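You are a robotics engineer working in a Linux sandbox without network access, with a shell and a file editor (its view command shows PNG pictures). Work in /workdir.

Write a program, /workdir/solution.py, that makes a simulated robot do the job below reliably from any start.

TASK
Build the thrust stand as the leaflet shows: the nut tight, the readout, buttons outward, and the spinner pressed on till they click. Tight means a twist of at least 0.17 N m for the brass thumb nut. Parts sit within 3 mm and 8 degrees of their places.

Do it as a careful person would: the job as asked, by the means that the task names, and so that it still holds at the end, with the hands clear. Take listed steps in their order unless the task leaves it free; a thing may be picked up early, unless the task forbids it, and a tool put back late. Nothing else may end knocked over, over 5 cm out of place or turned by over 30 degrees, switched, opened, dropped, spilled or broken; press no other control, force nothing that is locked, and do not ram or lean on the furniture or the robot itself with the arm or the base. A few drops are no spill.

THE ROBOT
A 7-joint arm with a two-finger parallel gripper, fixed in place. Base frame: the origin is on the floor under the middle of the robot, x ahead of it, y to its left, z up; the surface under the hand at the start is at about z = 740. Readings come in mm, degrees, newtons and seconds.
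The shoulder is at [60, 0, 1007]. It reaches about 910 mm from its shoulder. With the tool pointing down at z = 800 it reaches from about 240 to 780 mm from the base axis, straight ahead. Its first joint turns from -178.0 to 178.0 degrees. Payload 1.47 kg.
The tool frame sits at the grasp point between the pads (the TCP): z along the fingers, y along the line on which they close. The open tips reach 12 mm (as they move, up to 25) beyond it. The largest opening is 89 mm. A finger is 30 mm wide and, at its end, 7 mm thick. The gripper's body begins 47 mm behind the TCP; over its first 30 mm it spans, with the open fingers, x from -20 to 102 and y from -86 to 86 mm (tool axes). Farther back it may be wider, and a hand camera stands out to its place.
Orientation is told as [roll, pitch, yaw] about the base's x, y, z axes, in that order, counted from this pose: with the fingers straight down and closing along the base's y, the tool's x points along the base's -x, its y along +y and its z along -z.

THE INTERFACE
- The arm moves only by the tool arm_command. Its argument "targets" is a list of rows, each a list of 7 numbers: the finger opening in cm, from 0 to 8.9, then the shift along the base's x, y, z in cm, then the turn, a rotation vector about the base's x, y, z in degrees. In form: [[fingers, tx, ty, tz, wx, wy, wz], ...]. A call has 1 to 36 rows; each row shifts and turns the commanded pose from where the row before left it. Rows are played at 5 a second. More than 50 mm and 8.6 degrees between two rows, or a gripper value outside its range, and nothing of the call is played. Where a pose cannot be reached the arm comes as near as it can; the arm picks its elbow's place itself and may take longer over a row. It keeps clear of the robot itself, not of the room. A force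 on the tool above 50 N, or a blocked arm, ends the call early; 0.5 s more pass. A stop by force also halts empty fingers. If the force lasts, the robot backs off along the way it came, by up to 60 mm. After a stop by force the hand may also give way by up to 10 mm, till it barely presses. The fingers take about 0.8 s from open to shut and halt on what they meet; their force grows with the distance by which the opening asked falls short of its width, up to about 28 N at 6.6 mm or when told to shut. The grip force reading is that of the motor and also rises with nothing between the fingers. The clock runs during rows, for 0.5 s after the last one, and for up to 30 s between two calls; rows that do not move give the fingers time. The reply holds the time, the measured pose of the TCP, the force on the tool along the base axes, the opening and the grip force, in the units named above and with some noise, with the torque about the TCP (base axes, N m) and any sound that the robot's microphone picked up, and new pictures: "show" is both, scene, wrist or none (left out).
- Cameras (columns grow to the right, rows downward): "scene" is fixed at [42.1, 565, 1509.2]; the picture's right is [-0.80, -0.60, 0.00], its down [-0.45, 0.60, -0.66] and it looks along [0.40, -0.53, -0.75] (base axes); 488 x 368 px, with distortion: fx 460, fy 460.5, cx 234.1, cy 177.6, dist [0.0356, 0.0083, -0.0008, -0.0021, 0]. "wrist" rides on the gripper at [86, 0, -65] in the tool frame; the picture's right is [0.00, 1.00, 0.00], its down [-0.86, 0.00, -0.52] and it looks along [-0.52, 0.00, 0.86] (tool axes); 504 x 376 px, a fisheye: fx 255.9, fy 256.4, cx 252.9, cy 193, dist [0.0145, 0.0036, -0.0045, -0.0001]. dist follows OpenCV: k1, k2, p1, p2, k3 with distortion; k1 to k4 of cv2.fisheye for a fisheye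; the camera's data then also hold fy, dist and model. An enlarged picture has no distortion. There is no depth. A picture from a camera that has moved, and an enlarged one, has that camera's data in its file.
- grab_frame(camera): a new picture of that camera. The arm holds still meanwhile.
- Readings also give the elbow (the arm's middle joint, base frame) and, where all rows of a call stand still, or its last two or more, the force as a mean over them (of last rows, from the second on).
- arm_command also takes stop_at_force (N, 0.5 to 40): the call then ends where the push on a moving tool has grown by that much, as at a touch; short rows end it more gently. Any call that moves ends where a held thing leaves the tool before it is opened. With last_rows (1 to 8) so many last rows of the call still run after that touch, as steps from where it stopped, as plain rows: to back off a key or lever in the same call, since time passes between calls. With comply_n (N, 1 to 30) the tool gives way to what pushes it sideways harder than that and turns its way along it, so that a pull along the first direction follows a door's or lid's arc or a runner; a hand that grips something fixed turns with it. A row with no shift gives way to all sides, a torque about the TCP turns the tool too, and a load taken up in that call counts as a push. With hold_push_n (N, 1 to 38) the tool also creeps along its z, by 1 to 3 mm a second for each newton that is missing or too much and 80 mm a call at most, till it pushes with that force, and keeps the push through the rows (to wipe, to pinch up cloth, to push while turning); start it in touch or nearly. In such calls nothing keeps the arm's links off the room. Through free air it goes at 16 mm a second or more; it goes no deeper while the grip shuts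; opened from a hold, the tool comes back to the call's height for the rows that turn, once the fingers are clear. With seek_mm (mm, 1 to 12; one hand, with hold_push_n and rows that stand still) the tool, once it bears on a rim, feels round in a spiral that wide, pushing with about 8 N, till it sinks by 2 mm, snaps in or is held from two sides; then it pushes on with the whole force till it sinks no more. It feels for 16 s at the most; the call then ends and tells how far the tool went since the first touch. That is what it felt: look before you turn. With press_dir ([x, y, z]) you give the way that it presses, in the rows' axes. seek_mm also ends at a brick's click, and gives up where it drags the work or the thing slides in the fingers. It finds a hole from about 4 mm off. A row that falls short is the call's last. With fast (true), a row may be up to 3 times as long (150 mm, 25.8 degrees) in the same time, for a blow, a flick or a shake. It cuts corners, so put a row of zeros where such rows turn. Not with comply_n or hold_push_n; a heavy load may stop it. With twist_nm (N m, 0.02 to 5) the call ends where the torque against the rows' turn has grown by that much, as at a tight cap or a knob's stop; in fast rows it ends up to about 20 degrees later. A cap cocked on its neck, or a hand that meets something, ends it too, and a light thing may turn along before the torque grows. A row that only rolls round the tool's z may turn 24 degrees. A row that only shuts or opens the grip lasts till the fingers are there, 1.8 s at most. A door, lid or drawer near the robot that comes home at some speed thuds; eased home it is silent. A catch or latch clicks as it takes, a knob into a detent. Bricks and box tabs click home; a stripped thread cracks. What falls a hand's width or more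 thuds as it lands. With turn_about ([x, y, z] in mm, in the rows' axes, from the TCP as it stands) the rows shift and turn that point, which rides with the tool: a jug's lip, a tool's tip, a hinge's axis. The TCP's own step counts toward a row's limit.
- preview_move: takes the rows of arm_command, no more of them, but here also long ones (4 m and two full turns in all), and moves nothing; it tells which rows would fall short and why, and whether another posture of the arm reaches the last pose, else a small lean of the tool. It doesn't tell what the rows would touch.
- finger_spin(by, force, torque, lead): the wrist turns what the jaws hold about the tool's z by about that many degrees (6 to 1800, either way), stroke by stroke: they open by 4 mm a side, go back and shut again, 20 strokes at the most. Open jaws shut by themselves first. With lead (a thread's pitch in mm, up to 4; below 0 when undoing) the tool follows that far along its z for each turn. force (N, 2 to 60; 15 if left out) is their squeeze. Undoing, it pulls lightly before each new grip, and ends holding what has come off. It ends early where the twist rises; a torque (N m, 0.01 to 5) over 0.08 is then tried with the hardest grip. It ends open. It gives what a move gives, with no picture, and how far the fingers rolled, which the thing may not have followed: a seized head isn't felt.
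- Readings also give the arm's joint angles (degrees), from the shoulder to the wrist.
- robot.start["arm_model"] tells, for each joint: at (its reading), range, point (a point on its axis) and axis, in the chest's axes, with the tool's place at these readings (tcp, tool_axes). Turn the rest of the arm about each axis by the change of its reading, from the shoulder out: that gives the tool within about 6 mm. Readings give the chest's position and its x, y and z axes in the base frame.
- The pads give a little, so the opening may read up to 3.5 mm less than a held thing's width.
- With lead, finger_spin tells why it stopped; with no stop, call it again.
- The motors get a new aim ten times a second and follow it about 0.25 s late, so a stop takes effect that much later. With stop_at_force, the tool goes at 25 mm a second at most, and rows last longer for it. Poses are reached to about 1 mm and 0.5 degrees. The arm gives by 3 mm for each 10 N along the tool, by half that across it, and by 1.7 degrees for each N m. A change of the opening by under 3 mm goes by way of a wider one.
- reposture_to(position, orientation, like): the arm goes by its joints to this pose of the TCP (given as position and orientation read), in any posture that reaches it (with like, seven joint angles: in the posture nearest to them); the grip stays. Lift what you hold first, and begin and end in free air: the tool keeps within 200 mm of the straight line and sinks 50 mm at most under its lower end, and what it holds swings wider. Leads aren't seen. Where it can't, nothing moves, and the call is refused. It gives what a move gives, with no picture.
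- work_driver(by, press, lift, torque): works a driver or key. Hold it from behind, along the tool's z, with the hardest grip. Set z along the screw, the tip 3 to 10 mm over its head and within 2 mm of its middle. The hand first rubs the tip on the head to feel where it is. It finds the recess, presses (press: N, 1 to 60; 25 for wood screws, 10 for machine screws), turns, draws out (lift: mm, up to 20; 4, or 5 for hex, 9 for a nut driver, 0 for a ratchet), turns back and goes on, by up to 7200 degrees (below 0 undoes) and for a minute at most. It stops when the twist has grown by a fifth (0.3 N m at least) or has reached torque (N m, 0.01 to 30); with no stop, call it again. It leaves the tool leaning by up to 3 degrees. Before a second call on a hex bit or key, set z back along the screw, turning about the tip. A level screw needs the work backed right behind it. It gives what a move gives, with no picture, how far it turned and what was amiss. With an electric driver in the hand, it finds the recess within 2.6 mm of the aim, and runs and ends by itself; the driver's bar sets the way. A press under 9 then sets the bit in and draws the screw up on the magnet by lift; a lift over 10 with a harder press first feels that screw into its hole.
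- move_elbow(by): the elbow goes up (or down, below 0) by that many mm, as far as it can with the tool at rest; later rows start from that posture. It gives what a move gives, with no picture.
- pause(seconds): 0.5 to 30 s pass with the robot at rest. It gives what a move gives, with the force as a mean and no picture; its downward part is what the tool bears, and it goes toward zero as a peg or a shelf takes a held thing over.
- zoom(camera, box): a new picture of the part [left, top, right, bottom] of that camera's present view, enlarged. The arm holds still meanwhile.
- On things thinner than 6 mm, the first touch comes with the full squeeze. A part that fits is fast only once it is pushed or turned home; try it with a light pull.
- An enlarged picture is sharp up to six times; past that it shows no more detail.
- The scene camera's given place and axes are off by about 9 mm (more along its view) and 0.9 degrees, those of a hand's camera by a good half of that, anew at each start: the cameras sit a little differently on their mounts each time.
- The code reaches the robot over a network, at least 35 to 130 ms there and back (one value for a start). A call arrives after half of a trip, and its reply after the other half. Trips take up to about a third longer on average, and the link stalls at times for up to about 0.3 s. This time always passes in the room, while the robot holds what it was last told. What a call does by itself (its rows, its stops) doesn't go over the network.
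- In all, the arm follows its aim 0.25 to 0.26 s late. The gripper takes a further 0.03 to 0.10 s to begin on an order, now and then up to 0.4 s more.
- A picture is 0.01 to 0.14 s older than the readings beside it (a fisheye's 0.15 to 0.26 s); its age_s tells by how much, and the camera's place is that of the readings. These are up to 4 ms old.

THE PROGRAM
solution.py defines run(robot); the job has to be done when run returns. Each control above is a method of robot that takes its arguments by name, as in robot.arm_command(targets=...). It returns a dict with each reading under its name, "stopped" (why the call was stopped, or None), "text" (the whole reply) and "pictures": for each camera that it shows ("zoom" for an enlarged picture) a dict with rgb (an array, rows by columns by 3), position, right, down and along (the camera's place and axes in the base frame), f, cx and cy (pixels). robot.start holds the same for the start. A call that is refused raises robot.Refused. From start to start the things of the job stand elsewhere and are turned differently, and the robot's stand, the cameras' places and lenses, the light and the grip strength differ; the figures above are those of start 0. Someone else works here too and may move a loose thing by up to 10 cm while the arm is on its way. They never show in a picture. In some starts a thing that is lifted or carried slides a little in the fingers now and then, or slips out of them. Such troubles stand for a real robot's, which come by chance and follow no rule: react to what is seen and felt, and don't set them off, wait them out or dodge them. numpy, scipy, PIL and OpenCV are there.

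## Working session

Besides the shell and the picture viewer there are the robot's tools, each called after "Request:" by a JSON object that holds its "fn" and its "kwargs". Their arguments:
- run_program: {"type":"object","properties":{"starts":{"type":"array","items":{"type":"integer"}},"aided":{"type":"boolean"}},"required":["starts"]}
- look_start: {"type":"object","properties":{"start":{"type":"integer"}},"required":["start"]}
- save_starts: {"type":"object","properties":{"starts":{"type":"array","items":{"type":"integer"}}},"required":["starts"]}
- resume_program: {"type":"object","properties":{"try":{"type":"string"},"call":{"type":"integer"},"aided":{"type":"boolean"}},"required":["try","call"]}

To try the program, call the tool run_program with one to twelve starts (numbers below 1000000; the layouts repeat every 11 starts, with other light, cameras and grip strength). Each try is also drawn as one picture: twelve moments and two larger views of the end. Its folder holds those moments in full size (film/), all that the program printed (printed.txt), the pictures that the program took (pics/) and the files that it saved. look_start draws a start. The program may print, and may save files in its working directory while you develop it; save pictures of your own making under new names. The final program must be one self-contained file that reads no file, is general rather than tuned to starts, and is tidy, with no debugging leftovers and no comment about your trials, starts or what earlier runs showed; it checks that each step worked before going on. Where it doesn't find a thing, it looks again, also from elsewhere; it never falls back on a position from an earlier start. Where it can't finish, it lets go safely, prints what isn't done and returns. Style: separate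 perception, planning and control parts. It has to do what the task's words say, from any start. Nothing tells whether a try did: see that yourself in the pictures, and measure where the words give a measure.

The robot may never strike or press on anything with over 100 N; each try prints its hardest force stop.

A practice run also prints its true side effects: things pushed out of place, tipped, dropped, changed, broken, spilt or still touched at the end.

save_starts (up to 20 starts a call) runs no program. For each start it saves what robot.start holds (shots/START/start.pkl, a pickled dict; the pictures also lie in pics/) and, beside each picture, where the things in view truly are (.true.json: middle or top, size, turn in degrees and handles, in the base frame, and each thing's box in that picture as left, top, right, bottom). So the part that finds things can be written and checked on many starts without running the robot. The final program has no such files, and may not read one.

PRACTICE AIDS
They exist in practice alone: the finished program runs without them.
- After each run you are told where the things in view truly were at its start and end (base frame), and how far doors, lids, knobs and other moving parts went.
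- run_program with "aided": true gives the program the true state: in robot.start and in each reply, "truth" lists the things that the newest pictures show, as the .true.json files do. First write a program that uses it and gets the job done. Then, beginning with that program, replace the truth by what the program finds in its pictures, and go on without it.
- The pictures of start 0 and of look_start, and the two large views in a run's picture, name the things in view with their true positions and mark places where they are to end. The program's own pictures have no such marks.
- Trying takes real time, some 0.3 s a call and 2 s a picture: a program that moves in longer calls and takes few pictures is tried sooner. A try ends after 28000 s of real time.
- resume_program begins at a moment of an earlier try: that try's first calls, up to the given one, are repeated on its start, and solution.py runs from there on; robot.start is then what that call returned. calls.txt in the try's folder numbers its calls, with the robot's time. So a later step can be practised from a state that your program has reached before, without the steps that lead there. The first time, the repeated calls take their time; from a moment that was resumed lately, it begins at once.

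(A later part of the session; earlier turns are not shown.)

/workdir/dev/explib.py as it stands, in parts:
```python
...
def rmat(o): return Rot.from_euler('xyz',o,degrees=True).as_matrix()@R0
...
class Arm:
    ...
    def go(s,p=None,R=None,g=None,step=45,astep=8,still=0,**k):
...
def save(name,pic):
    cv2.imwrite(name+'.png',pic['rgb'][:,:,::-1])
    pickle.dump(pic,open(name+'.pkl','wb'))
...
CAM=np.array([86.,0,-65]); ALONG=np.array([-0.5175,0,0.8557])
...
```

View /tmp/a.png

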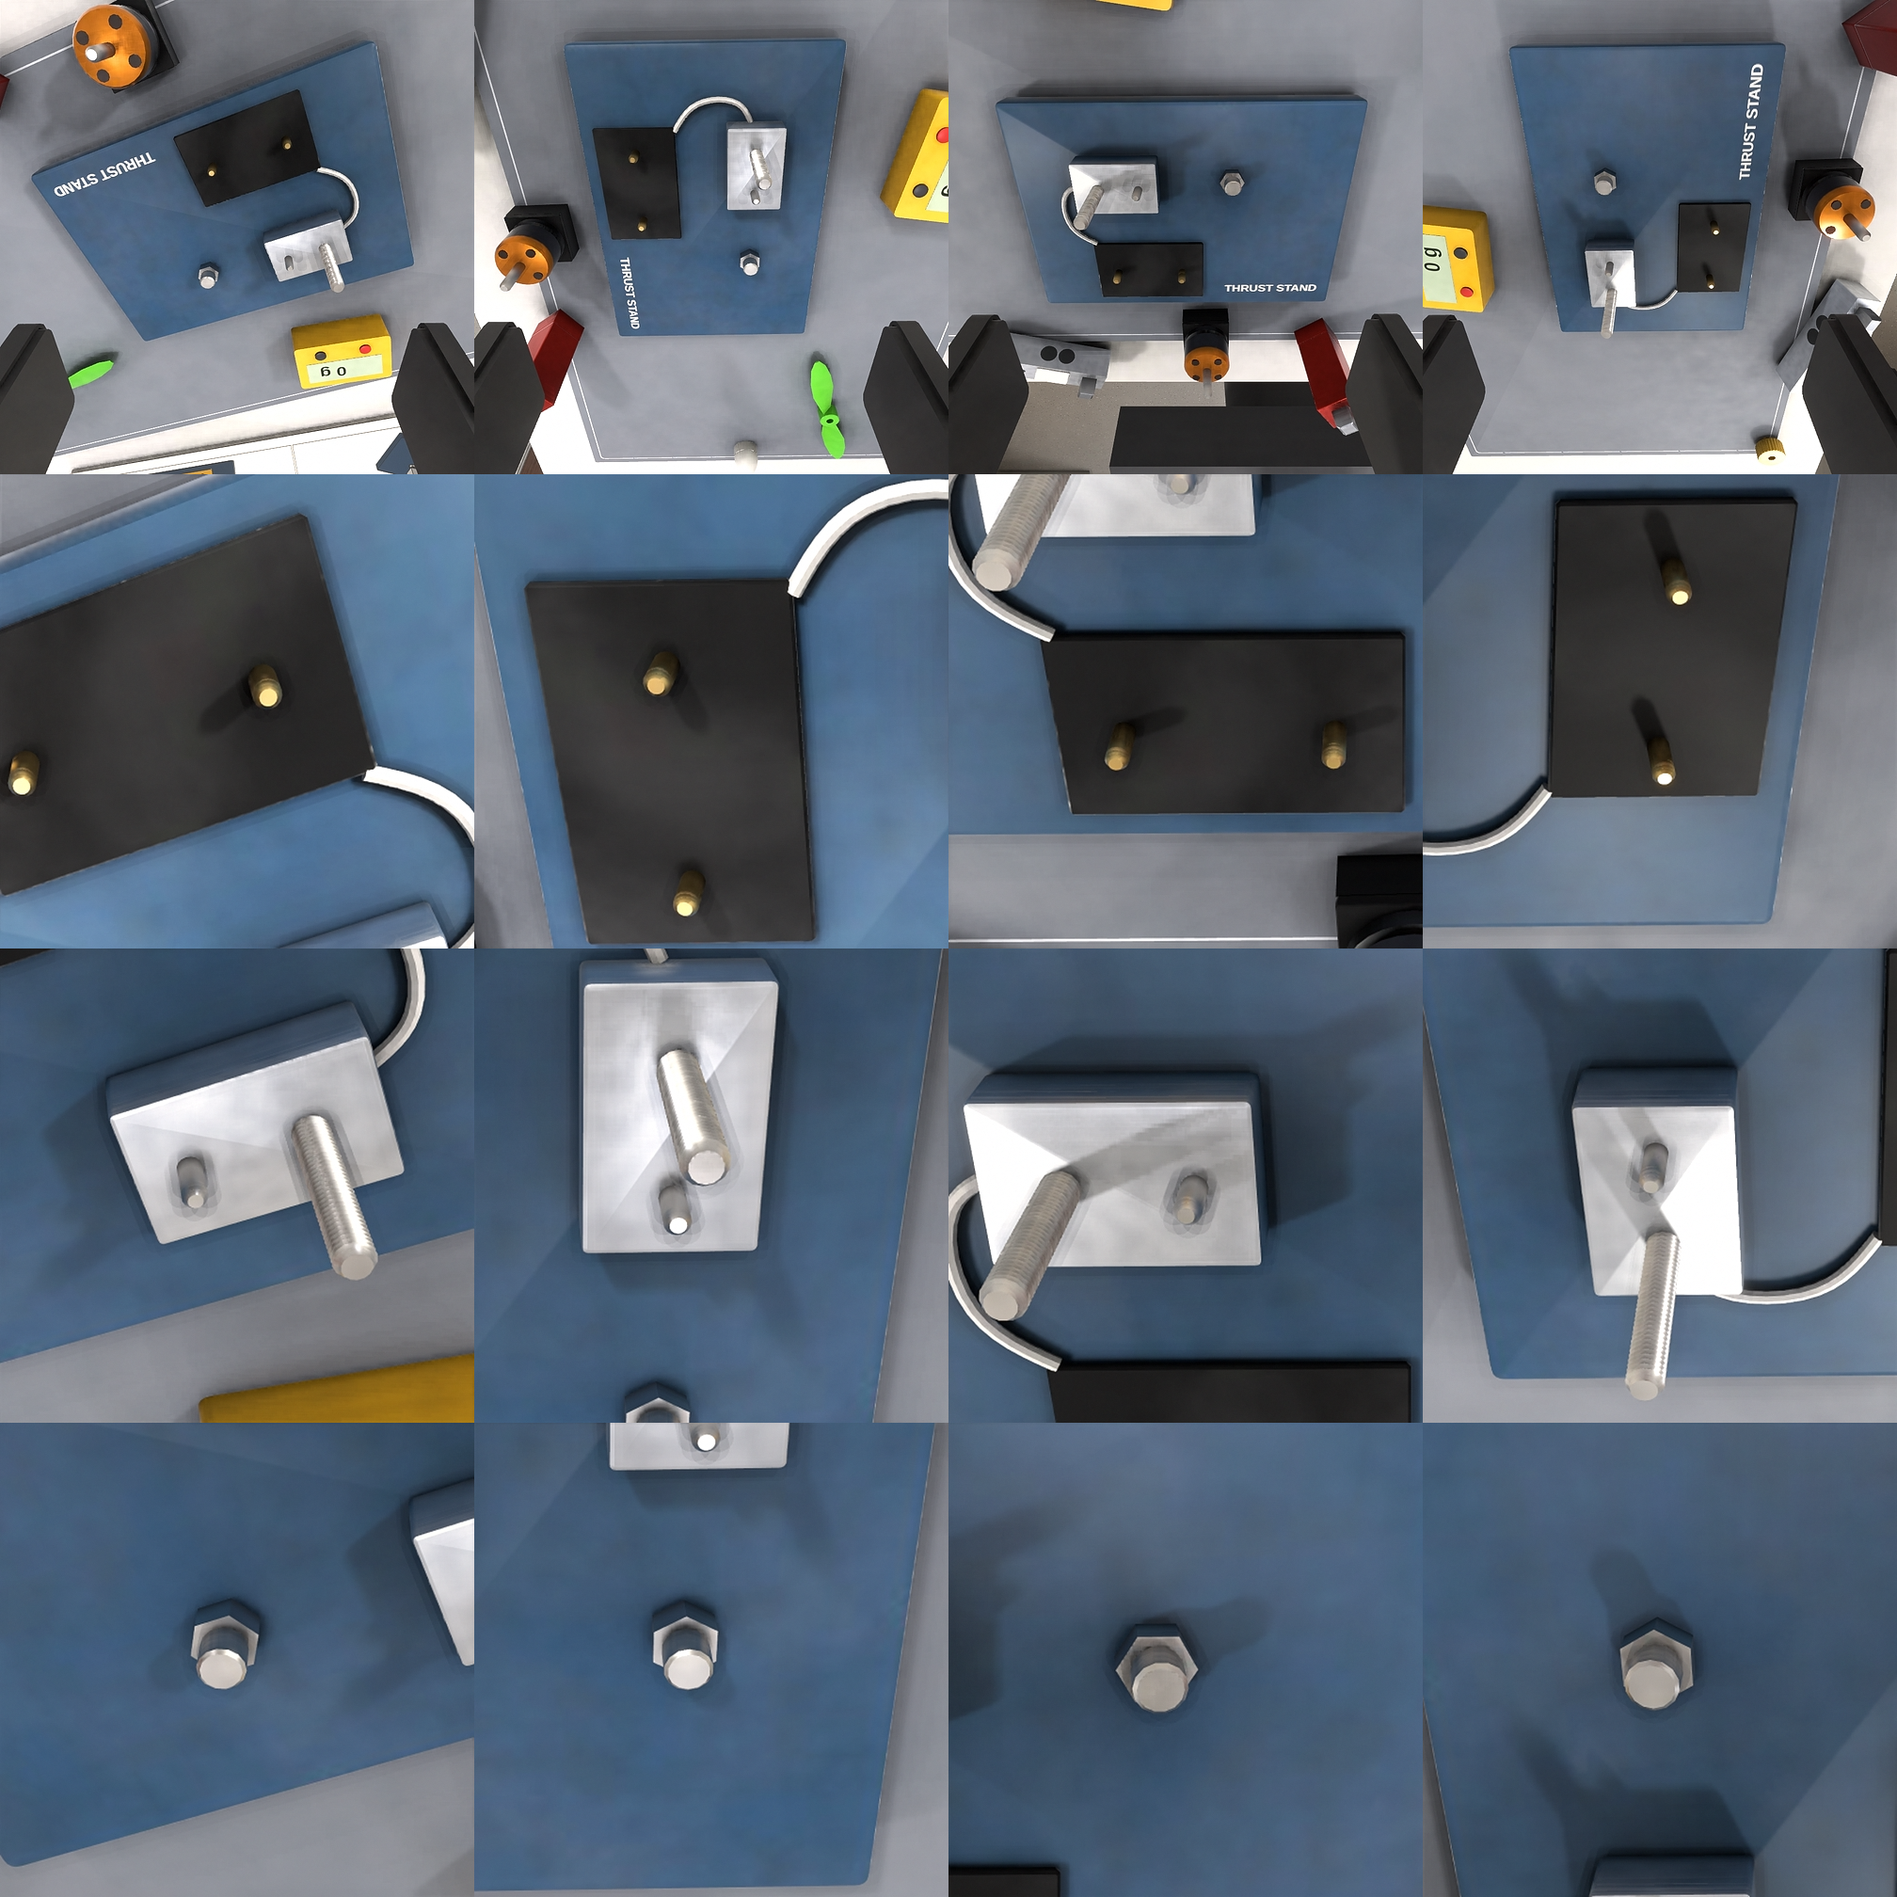

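View /tmp/b.png

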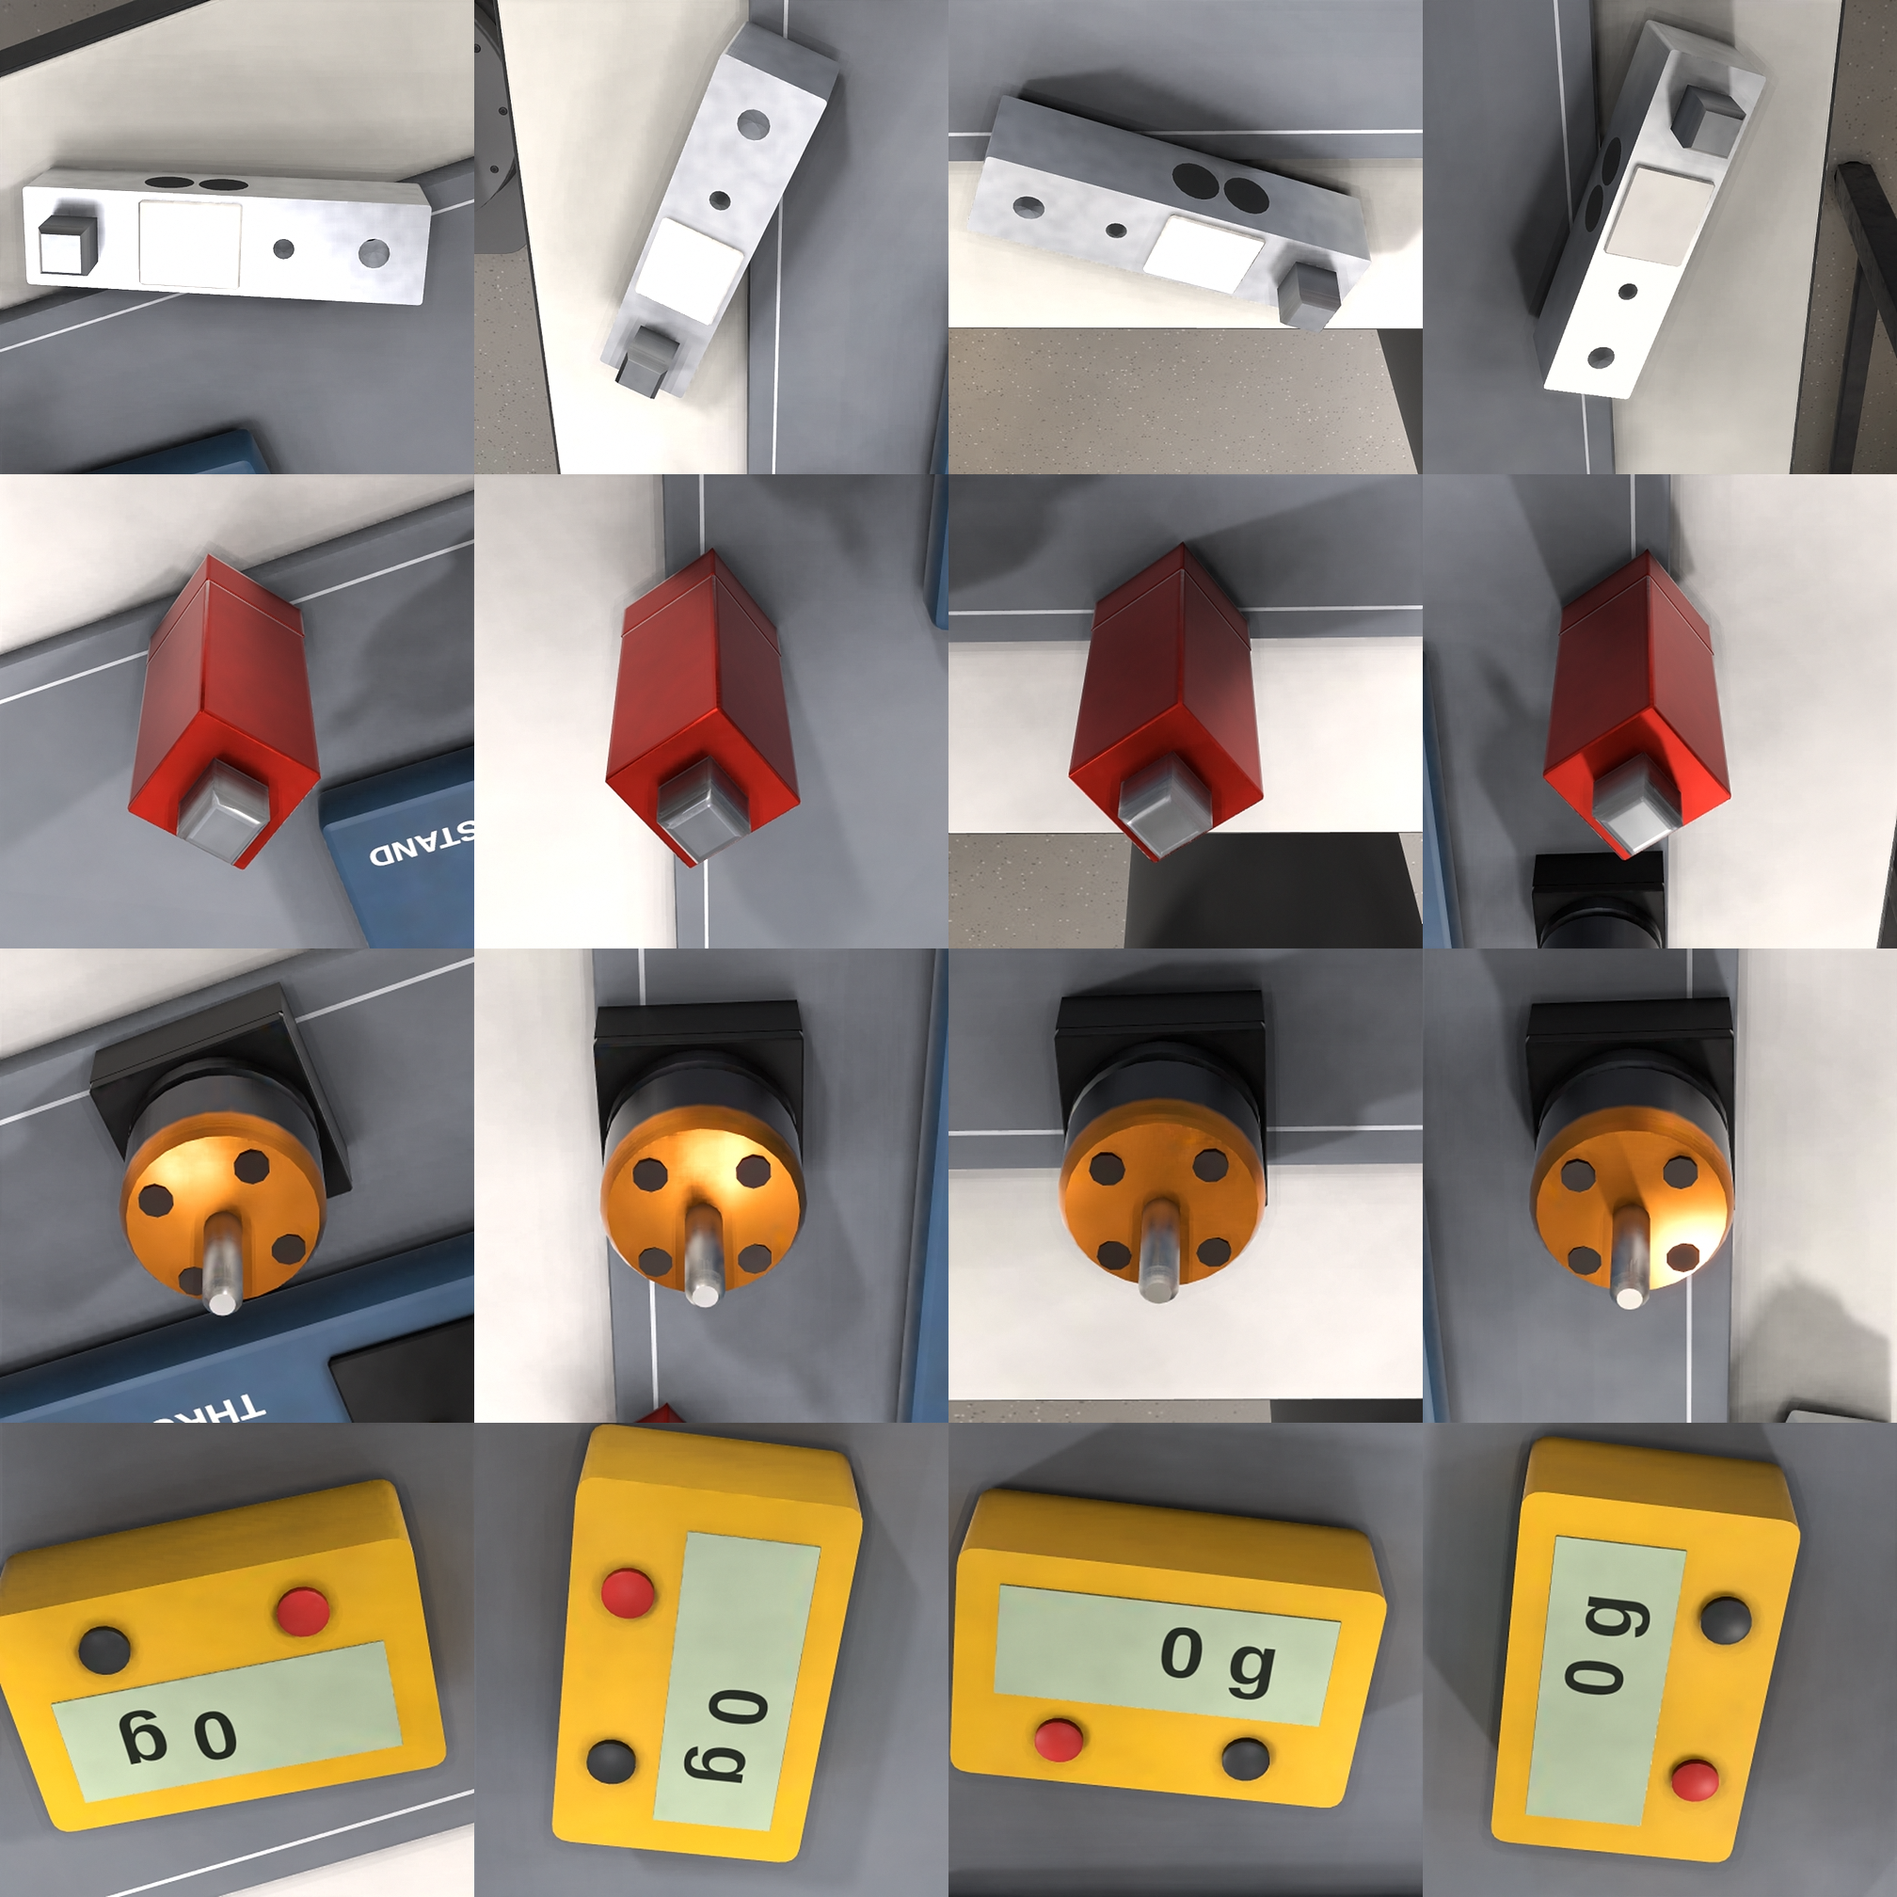

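View /tmp/c.png

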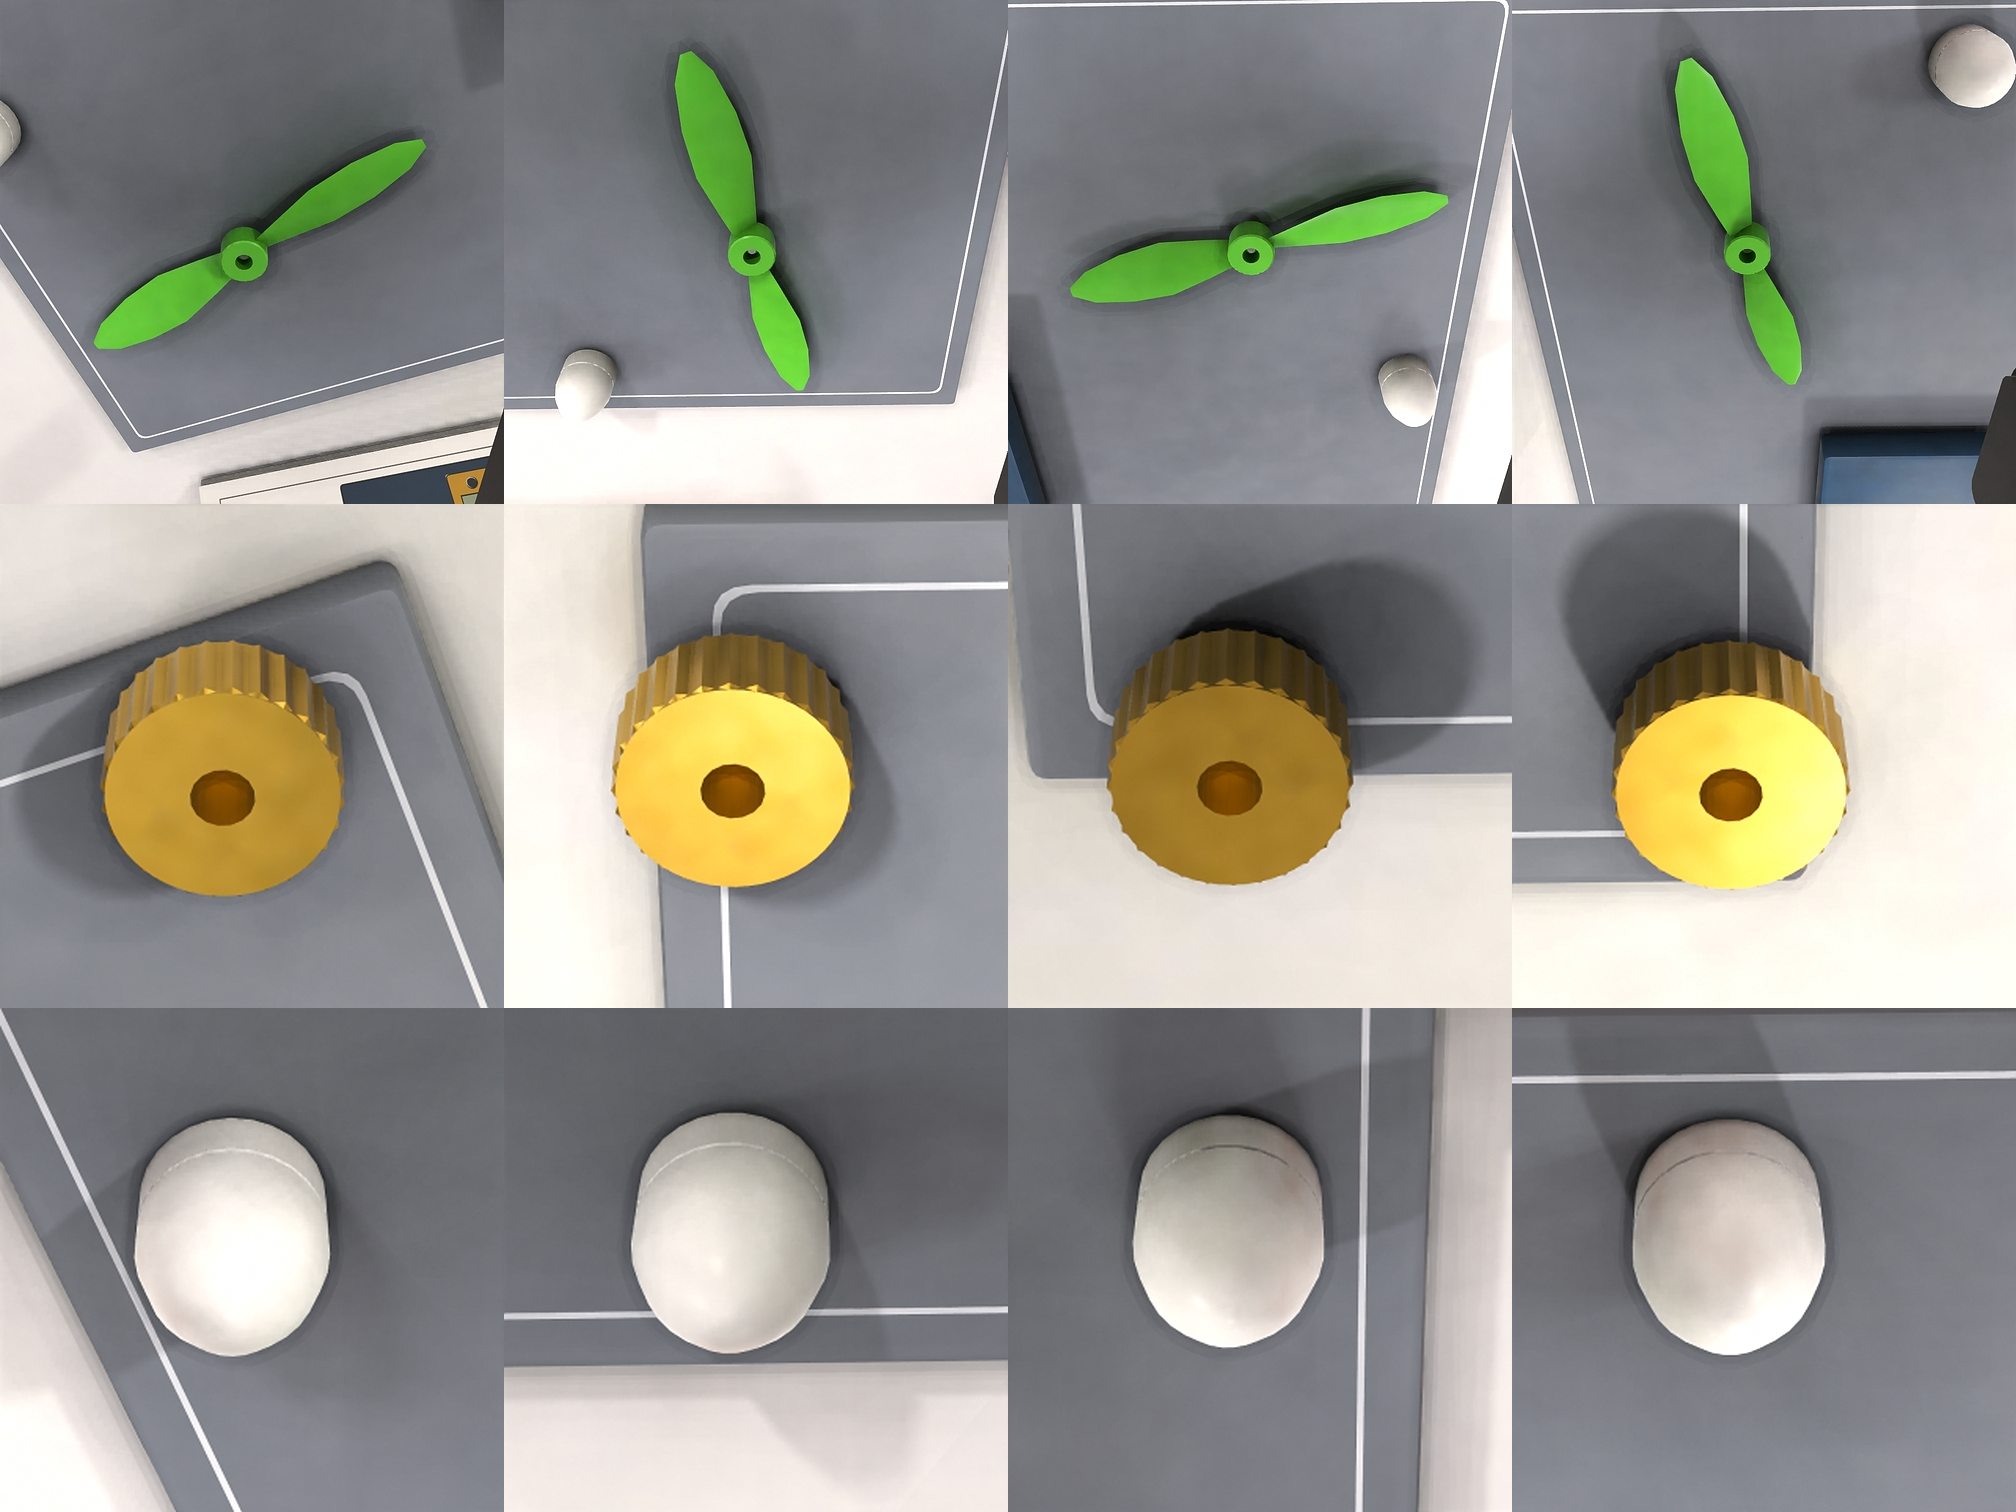

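```bash
cd /workdir && cat dev/explib.py > solution.py; cat >> solution.py <<'EOF'
def run(robot):
    a=Arm(robot)
    def show(tag,r): print(tag,r['t'],np.round(np.array(r['position'])-a.p,1),np.round(Rot.from_matrix(rmat(r['orientation'])@a.R.T).as_rotvec(degrees=True),1),r['wrist_force'],r['gripper_width'])
    for tgt,yaw,step in [([470,140,900],-90,45),([350,300,880],-120,45),([560,0,880],-180,15),([400,100,900],-180,45)]:
        show('move',a.go(tgt,rmat([0,0,yaw]),step=step))
        for i in range(2): show('still',a.go(still=2))
        show('pause',robot.pause(seconds=1.0))
        for d in [[.3,0,0],[.3,0,0],[.3,0,0],[-.3,0,0],[-.3,0,0],[0,2,0],[0,-2,0],[0,0,-10],[0,0,10]]:
            show(str(d),a.go(a.p+d))
    print(a.last['text'])
    r=robot.preview_move(targets=[[8.9,50,0,0,0,0,0],[8.9,0,0,0,0,0,90]]); print(r)
    r=robot.preview_move(targets=[[8.9,5,0,0,0,0,0]]); print(r)
    r=robot.reposture_to(position=[500,100,950],orientation=[0,0,-170],like=[11,0,0,120,0,60,0]); print(r['text'])
    a.p=np.array([500,100,950.]);a.R=rmat([0,0,-170])
    show('still',a.go(still=2))
    for g in [89,60,40,22,10,0]:
        r=a.go(g=g,show='wrist',still=3); show(f'g{g}',r); print(r['grasp_force'],r['pictures']['wrist']['position'],r['position'],r['orientation']); save(f'g{g}',r['pictures']['wrist'])
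        save(f'gz{g}',robot.zoom(camera='wrist',box=[130,200,376,376])['pictures']['zoom'])
EOF
```

```text
(no output)
```

Request:
{"fn": "run_program", "kwargs": {"starts": [0]}}

```text
start 0: the program ran to its end; ended at 72 s after 68 calls; force stops 0; side effects: none; picture: runs/006_start0/film.png
truly, at the start (base frame, mm): thrust stand base middle [450.0, 139.0, 778.0], turned -89.0 degrees; load cell middle [329.0, 239.0, 761.0], turned -110.0 degrees; motor post middle [348.0, 49.0, 783.0], turned 127.0 degrees; test motor middle [356.0, 126.0, 776.0], turned -88.0 degrees; green test propeller middle [542.0, -40.0, 757.0], turned -74.0 degrees; brass thumb nut middle [347.0, 376.0, 755.0], turned -140.0 degrees; spinner cap middle [480.0, -99.0, 760.0], turned 123.0 degrees; readout module middle [568.0, 170.0, 758.0], turned -97.0 degrees; grey work board middle [480.0, 139.0, 749.0], turned -89.0 degrees; thrust stand leaflet middle [763.0, 102.0, 873.0], turned -93.0 degrees
truly, at the end (base frame, mm): thrust stand base middle [450.0, 139.0, 778.0], turned -89.0 degrees; load cell middle [329.0, 239.0, 761.0], turned -110.0 degrees; motor post middle [348.0, 49.0, 783.0], turned 127.0 degrees; test motor middle [356.0, 126.0, 776.0], turned -88.0 degrees; green test propeller middle [542.0, -40.0, 757.0], turned -74.0 degrees; brass thumb nut middle [347.0, 376.0, 755.0], turned -140.0 degrees; spinner cap middle [480.0, -99.0, 760.0], turned 123.0 degrees; readout module middle [568.0, 170.0, 758.0], turned -97.0 degrees; grey work board middle [480.0, 139.0, 749.0], turned -89.0 degrees; thrust stand leaflet middle [763.0, 102.0, 873.0], turned -93.0 degrees
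.8, -0.1] 88.9
[-0.3, 0, 0] 54.5 [ 1.  -0.7  1. ] [0.  0.  0.1] [0.0, -0.1, -0.3] 88.9
[-0.3, 0, 0] 55.3 [-0.2 -0.6  0.4] [0.  0.  0.1] [0.0, -0.1, -0.2] 88.9
[0, 2, 0] 56.1 [-0.4 -0.4  0.5] [0.  0.  0.1] [-0.1, -0.4, 0.6] 88.9
[0, -2, 0] 57.0 [0.1 0.5 0.4] [0.  0.  0.1] [0.1, 0.5, 0.4] 88.9
[0, 0, -10] 57.8 [-0.9  0.8 -0.3] [-0.   0.1  0.1] [0.6, -0.3, 0.5] 88.9
[0, 0, 10] 58.6 [-0.1 -0.1  0.9] [0.  0.  0.1] [-0.1, 0.0, 0.0] 88.9
t: 58.6
position: [400.2, 99.9, 900.9]
orientation: [0.0, 0.0, -179.9]
wrist_force: [-0.1, 0.0, 0.0]
torque: [-0.03, 0.01, -0.03]
gripper_width: 88.9
grasp_force: 0.1
joint angles: [14.9, -17.3, 1.4, 146.2, 0.6, 51.1, 15.8]
elbow: [22.3, -9.4, 1303.6]
joints allow a turn about the tool's z of: [210.0, -240.0]
chest position: [0.1, -0.3, 1006.9]
chest axes: [[1.0, 0.0, 0.0], [0.0, 1.0, 0.0], [0.0, 0.0, 1.0]]
{'stopped': None, 'text': 'would fall short: row 1, 2 (row 1: the arm is stretched; short by 138.0 mm and 0.0 degrees; no clear posture reaches the last pose from here)', 'would fall short': 'row 1, 2 (row 1: the arm is stretched; short by 138.0 mm and 0.0 degrees; no clear posture reaches the last pose from here)', 'pictures': {}}
{'stopped': None, 'text': 'every row is in reach', 'every row is in reach': '', 'pictures': {}}
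t: 60.0
position: [500.3, 99.3, 950.6]
orientation: [-0.1, -0.1, -170.2]
wrist_force: [0.3, 0.3, 0.6]
torque: [0.02, -0.01, -0.01]
gripper_width: 88.9
grasp_force: 0.1
joint angles: [13.9, -2.4, -1.3, 122.4, 0.1, 60.0, 2.8]
elbow: [97.7, 10.2, 1301.9]
chest position: [0.1, -0.3, 1006.9]
chest axes: [[1.0, 0.0, 0.0], [0.0, 1.0, 0.0], [0.0, 0.0, 1.0]]
still 61.3 [-0.1 -0.5  0.5] [ 0.1  0.1 -0.2] [-1.0, 0.1, -0.5] 88.9
g89 62.6 [-0.1 -0.4  0.5] [ 0.1  0.1 -0.2] [0.3, 0.6, 0.1] 88.9
0.1 [ 586.   114.4 1014.8] [499.9, 99.6, 950.5] [-0.1, -0.1, -170.2]
g60 64.6 [-0.1 -0.5  0.5] [ 0.1  0.1 -0.2] [0.1, -0.5, 0.2] 59.7
0.1 [ 586.   114.4 1014.8] [499.9, 99.5, 950.5] [-0.1, -0.1, -170.2]
g40 66.6 [-0.1 -0.5  0.5] [ 0.1  0.1 -0.2] [-0.5, 0.2, 0.1] 40.0
0.1 [ 586.   114.4 1014.8] [499.9, 99.5, 950.5] [-0.1, -0.1, -170.2]
g22 68.4 [-0.1 -0.5  0.5] [ 0.1  0.1 -0.2] [0.3, -0.7, -0.4] 22.1
0.1 [ 586.   114.4 1014.8] [499.9, 99.5, 950.5] [-0.1, -0.1, -170.2]
g10 70.2 [-0.1 -0.5  0.5] [ 0.1  0.1 -0.2] [-0.8, 0.0, -0.1] 10.2
0.1 [ 586.   114.4 1014.8] [499.9, 99.5, 950.5] [-0.1, -0.1, -170.2]
g0 72.0 [-0.1 -0.5  0.5] [ 0.1  0.1 -0.2] [-1.2, 0.8, 0.1] 0.0
22.9 [ 586.   114.4 1014.8] [499.9, 99.5, 950.5] [-0.1, -0.1, -170.2]
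```

```bash
cd /workdir/runs/006_start0; head -42 printed.txt | cut -c1-70; python3 -c "
import cv2,numpy as np
im=np.vstack([np.hstack([cv2.imread(f'gz{g}.png') for g in gs]) for gs in [[89,60,40],[22,10,0]]])
cv2.imwrite('/tmp/a.png',cv2.resize((255*(im/255)**0.7).astype(np.uint8),None,fx=.7,fy=.7))"
```

```text
move 3.0 [ 0.8 -0.2 -1.2] [ 0.   0.1 -0.1] [-0.3, -0.4, 0.2] 88.9
still 4.2 [ 0.8 -0.2 -0.7] [ 0.2 -0.1 -0.1] [-0.1, 0.0, 0.2] 88.9
still 5.4 [ 0.8 -0.2 -0.7] [ 0.2 -0.1 -0.1] [-0.3, 1.0, -0.1] 88.9
pause 7.0 [ 0.8 -0.2 -0.7] [ 0.2 -0.1 -0.1] [0.0, 0.2, -0.1] 88.9
[0.3, 0, 0] 7.8 [ 0.5 -0.2 -0.7] [ 0.2 -0.1 -0.1] [-0.2, 0.1, -0.4] 88
[0.3, 0, 0] 8.7 [ 0.2 -0.2 -0.7] [ 0.2 -0.1 -0.1] [0.1, -0.8, 0.3] 88.
[0.3, 0, 0] 9.5 [ 0.6 -1.2 -0.6] [ 0.2 -0.1 -0.1] [-0.1, 0.8, -0.2] 88
[-0.3, 0, 0] 10.3 [-0.6 -0.7 -0.5] [ 0.2 -0.1 -0.1] [-0.4, 0.2, 0.5] 8
[-0.3, 0, 0] 11.1 [-0.3 -0.8 -0.7] [ 0.2 -0.1 -0.1] [-0.7, -0.3, 1.1] 
[0, 2, 0] 11.9 [0.  0.3 0.5] [ 0.2 -0.1 -0.1] [0.6, -0.1, 1.0] 88.9
[0, -2, 0] 12.7 [ 0.6 -0.3 -0.8] [ 0.2 -0.1 -0.1] [-0.2, 0.1, 0.7] 88.
[0, 0, -10] 13.5 [0.9 0.1 1. ] [ 0.2 -0.1 -0.1] [-0.1, 0.2, -0.2] 88.9
[0, 0, 10] 14.3 [ 0.1 -0.2  0.9] [ 0.2 -0.1 -0.1] [0.6, 0.6, -0.3] 88.
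move 16.7 [ 0.1  4.1 -0.8] [-0.   0.1 -0. ] [0.8, -0.3, 0.2] 88.9
still 17.9 [ 0.1  4.1 -0.9] [-0.   0.1 -0. ] [-0.4, 0.2, 0.2] 88.9
still 19.8 [ 0.1  4.1 -0.9] [-0.   0.1 -0. ] [0.6, -0.3, 0.0] 88.9
pause 21.4 [ 0.1  4.1 -0.9] [-0.   0.1 -0. ] [0.0, 0.2, -0.3] 88.9
[0.3, 0, 0] 22.2 [ 0.5  3.2 -0.7] [-0.   0.1 -0. ] [0.4, -0.7, -0.4] 8
[0.3, 0, 0] 23.0 [ 0.1  1.7 -1.1] [-0.   0.1 -0. ] [0.1, 0.3, 0.2] 88.
[0.3, 0, 0] 23.8 [0.4 0.8 0.1] [-0.   0.1 -0. ] [0.6, 0.2, -0.8] 88.9
[-0.3, 0, 0] 24.6 [0.7 0.8 0.1] [-0.   0.1 -0. ] [-0.2, -0.4, -1.2] 88
[-0.3, 0, 0] 25.4 [ 0.   0.  -1.2] [-0.   0.1 -0. ] [0.3, 1.1, -1.0] 8
[0, 2, 0] 26.2 [ 0.2 -0.1 -0.8] [-0.   0.1 -0. ] [0.0, -0.4, 0.3] 88.9
[0, -2, 0] 27.0 [ 0.5 -0.4 -0.9] [-0.   0.1 -0. ] [0.6, -0.2, -0.1] 88
[0, 0, -10] 27.8 [ 0.1  0.7 -1. ] [-0.   0.1 -0. ] [-0.6, 0.2, -0.4] 8
[0, 0, 10] 28.6 [-0.2  0.1 -0.8] [ 0.   0.1 -0. ] [-1.0, -0.5, -0.6] 8
move 34.4 [0.6 0.1 0.1] [ 0.  -0.1  0.2] [-0.2, 0.7, 0.1] 88.9
still 35.6 [0.4 0.4 0.2] [ 0.  -0.1  0.2] [0.1, -0.5, 0.6] 88.9
still 36.8 [0.4 0.4 0.1] [ 0.  -0.1  0.2] [0.3, -1.1, 0.0] 88.9
pause 38.5 [0.4 0.4 0.1] [ 0.  -0.1  0.2] [0.3, 0.5, 0.0] 88.9
[0.3, 0, 0] 39.2 [0.1 0.4 0.1] [ 0.  -0.1  0.2] [-0.1, 0.0, -0.1] 88.9
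[0.3, 0, 0] 40.1 [-0.2  0.4  0.1] [ 0.  -0.1  0.2] [0.8, 0.4, 0.7] 88.
[0.3, 0, 0] 40.9 [0.3 1.  0.2] [ 0.  -0.1  0.2] [0.2, 0.3, 0.8] 88.9
[-0.3, 0, 0] 41.7 [0.5 0.9 0.1] [ 0.  -0.1  0.2] [0.2, 0.0, -0.5] 88.9
[-0.3, 0, 0] 42.5 [-0.3  0.5  0.2] [ 0.  -0.1  0.2] [-0.1, -0.8, 0.1] 
[0, 2, 0] 43.3 [ 0.3  0.  -0.9] [ 0.  -0.1  0.2] [-0.3, 0.4, -0.6] 88.
[0, -2, 0] 44.1 [-1.  -0.3 -0.9] [ 0.  -0.1  0.2] [-0.6, 0.3, -0.2] 88
[0, 0, -10] 44.9 [-1.  -1.2 -1.1] [ 0.  -0.1  0.2] [-1.4, 0.4, -0.1] 8
[0, 0, 10] 45.7 [-0.6 -1.5 -1.2] [ 0.  -0.2  0.2] [0.3, -0.1, 0.2] 88.
move 47.3 [ 1.2  1.2 -0.9] [-0.1 -0.2  0.1] [-0.7, 0.3, -0.1] 88.9
still 48.5 [ 1.8  0.7 -1. ] [0.  0.  0.1] [0.4, -0.1, -0.6] 88.9
still 49.7 [ 1.7  0.7 -1. ] [0.  0.  0.1] [0.3, 0.2, -0.2] 88.9
```

View /tmp/a.png

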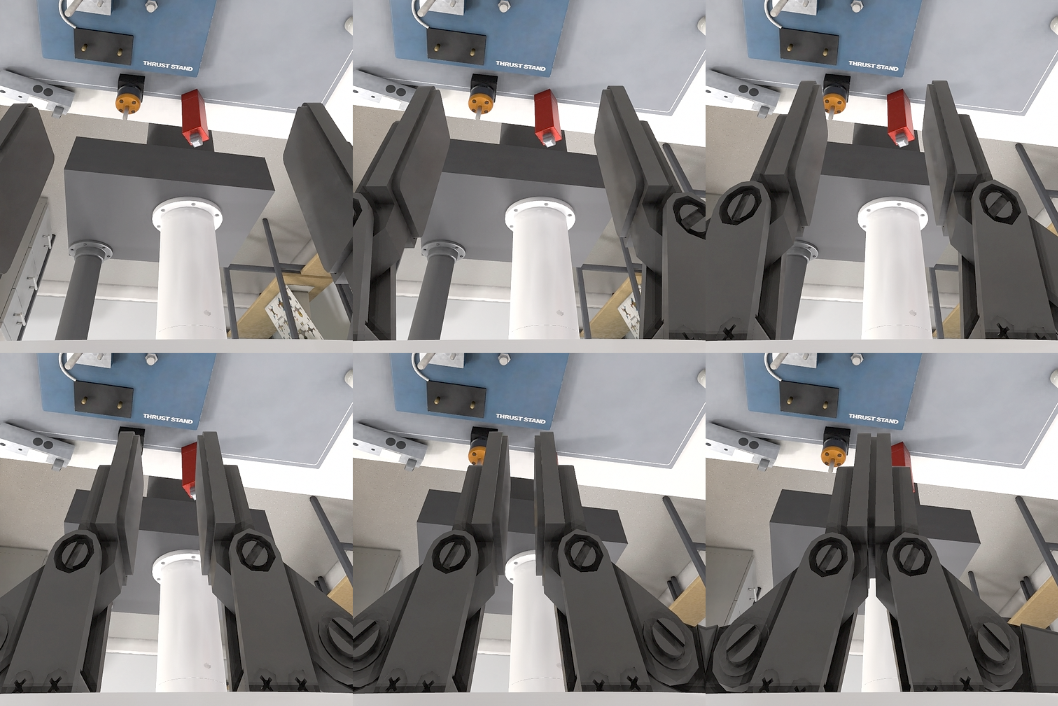

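```bash
cd /workdir; python3 - <<'EOF'
import sys,re; sys.path.insert(0,'dev')
from explib import *
for l in open('runs/005_start0/printed.txt'):
    m=re.match(r'(.*) (-\d+) \[.*?\] (\[.*?\]) (\[.*?\]) (\[.*?\])',l)
    nm=m[1].split()[-1]; p=np.array(eval(m[3])); R=rmat(eval(m[4]))
    pic=pickle.load(open(f'runs/005_start0/{nm}_{m[2]}_w.pkl','rb'))
    Rc=np.c_[pic['right'],pic['down'],pic['along']]
    print(nm,m[2],np.round(R.T@(pic['position']-p),1),np.round(Rot.from_matrix(R.T@Rc).as_euler('xyz',degrees=True),2), np.round(pic['position']-p-R@CAM,1))
EOF
```

```text
base -20 [ 85.5   0.8 -64.2] [-31.16  -0.13  89.98] [ 0.7  0.6 -0.8]
cell -20 [ 85.1   0.7 -64.7] [-3.109e+01 -7.000e-02  9.001e+01] [ 1.   0.3 -0.3]
post -20 [ 85.6   0.7 -64.6] [-3.115e+01 -5.000e-02  8.997e+01] [ 0.6  0.5 -0.4]
motor -20 [ 85.4   0.9 -64.4] [-3.114e+01 -9.000e-02  9.001e+01] [ 0.9  0.7 -0.6]
propeller -20 [ 85.3   0.9 -64.5] [-3.108e+01 -5.000e-02  9.004e+01] [ 0.9  0.6 -0.5]
nut -20 [ 85.4   0.8 -64.5] [-3.116e+01 -8.000e-02  9.004e+01] [ 0.8  0.6 -0.5]
cap -20 [ 85.4   0.7 -64.4] [-3.117e+01 -7.000e-02  9.004e+01] [ 0.8  0.5 -0.6]
module -20 [ 85.3   0.8 -64.2] [-3.116e+01 -7.000e-02  9.003e+01] [ 0.9  0.6 -0.8]
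base -90 [ 87.1   1.1 -64.3] [-3.122e+01 -7.000e-02  8.999e+01] [ 1.1  1.1 -0.6]
cell -90 [ 86.5   1.1 -64.6] [-3.121e+01 -2.000e-02  8.996e+01] [ 1.1  0.5 -0.3]
post -90 [ 86.7   1.1 -64.3] [-3.127e+01 -4.000e-02  8.999e+01] [ 1.1  0.7 -0.7]
motor -90 [ 86.3   1.1 -64.3] [-3.121e+01 -3.000e-02  8.996e+01] [ 1.1  0.3 -0.6]
propeller -90 [ 86.6   1.  -64.3] [-3.119e+01 -6.000e-02  8.998e+01] [ 1.   0.6 -0.6]
nut -90 [ 86.6   1.1 -64.6] [-3.121e+01 -4.000e-02  8.997e+01] [ 1.1  0.6 -0.3]
cap -90 [ 86.8   1.  -64.5] [-3.117e+01 -1.000e-02  9.000e+01] [ 1.   0.8 -0.4]
module -90 [ 86.7   0.9 -64.6] [-3.119e+01 -4.000e-02  8.998e+01] [ 0.9  0.7 -0.3]
base -180 [ 87.4  -0.3 -64.7] [-31.16   0.1   90.  ] [ 1.4  0.3 -0.3]
cell -180 [ 87.2  -0.3 -64.3] [-31.13   0.1   89.98] [ 1.2  0.3 -0.7]
post -180 [ 87.   -0.3 -64.7] [-3.114e+01  8.000e-02  9.003e+01] [ 1.   0.3 -0.3]
motor -180 [ 87.4  -0.6 -64.5] [-31.22   0.12  90.02] [ 1.4  0.5 -0.4]
propeller -180 [ 87.4  -0.3 -64.3] [-31.22   0.1   90.  ] [ 1.4  0.2 -0.6]
nut -180 [ 87.4  -0.6 -64.4] [-31.2    0.11  90.  ] [ 1.4  0.5 -0.5]
cap -180 [ 87.4  -0.4 -64.5] [-3.121e+01  8.000e-02  9.001e+01] [ 1.4  0.3 -0.4]
module -180 [ 87.5  -0.4 -64.2] [-3.112e+01  9.000e-02  9.003e+01] [ 1.5  0.4 -0.8]
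base -270 [ 86.3  -1.1 -64.4] [-3.108e+01  3.000e-02  9.001e+01] [ 1.1 -0.3 -0.6]
cell -270 [ 86.3  -1.1 -64.4] [-3.109e+01  1.000e-02  9.001e+01] [ 1.1 -0.3 -0.6]
post -270 [ 86.2  -0.9 -64.6] [-3.102e+01  2.000e-02  8.998e+01] [ 0.9 -0.2 -0.4]
motor -270 [ 86.1  -1.1 -64.2] [-3.108e+01  2.000e-02  8.999e+01] [ 1.1 -0.1 -0.8]
propeller -270 [ 86.2  -1.2 -64.6] [-3.101e+01  3.000e-02  9.005e+01] [ 1.2 -0.2 -0.4]
nut -270 [ 86.2  -1.1 -64.5] [-3.110e+01  2.000e-02  9.002e+01] [ 1.1 -0.2 -0.5]
cap -270 [ 85.8  -1.1 -64.5] [-3.103e+01  4.000e-02  8.999e+01] [ 1.1  0.2 -0.4]
module -270 [ 85.7  -1.2 -64.4] [-3.111e+01  4.000e-02  9.001e+01] [ 1.2  0.3 -0.6]
```

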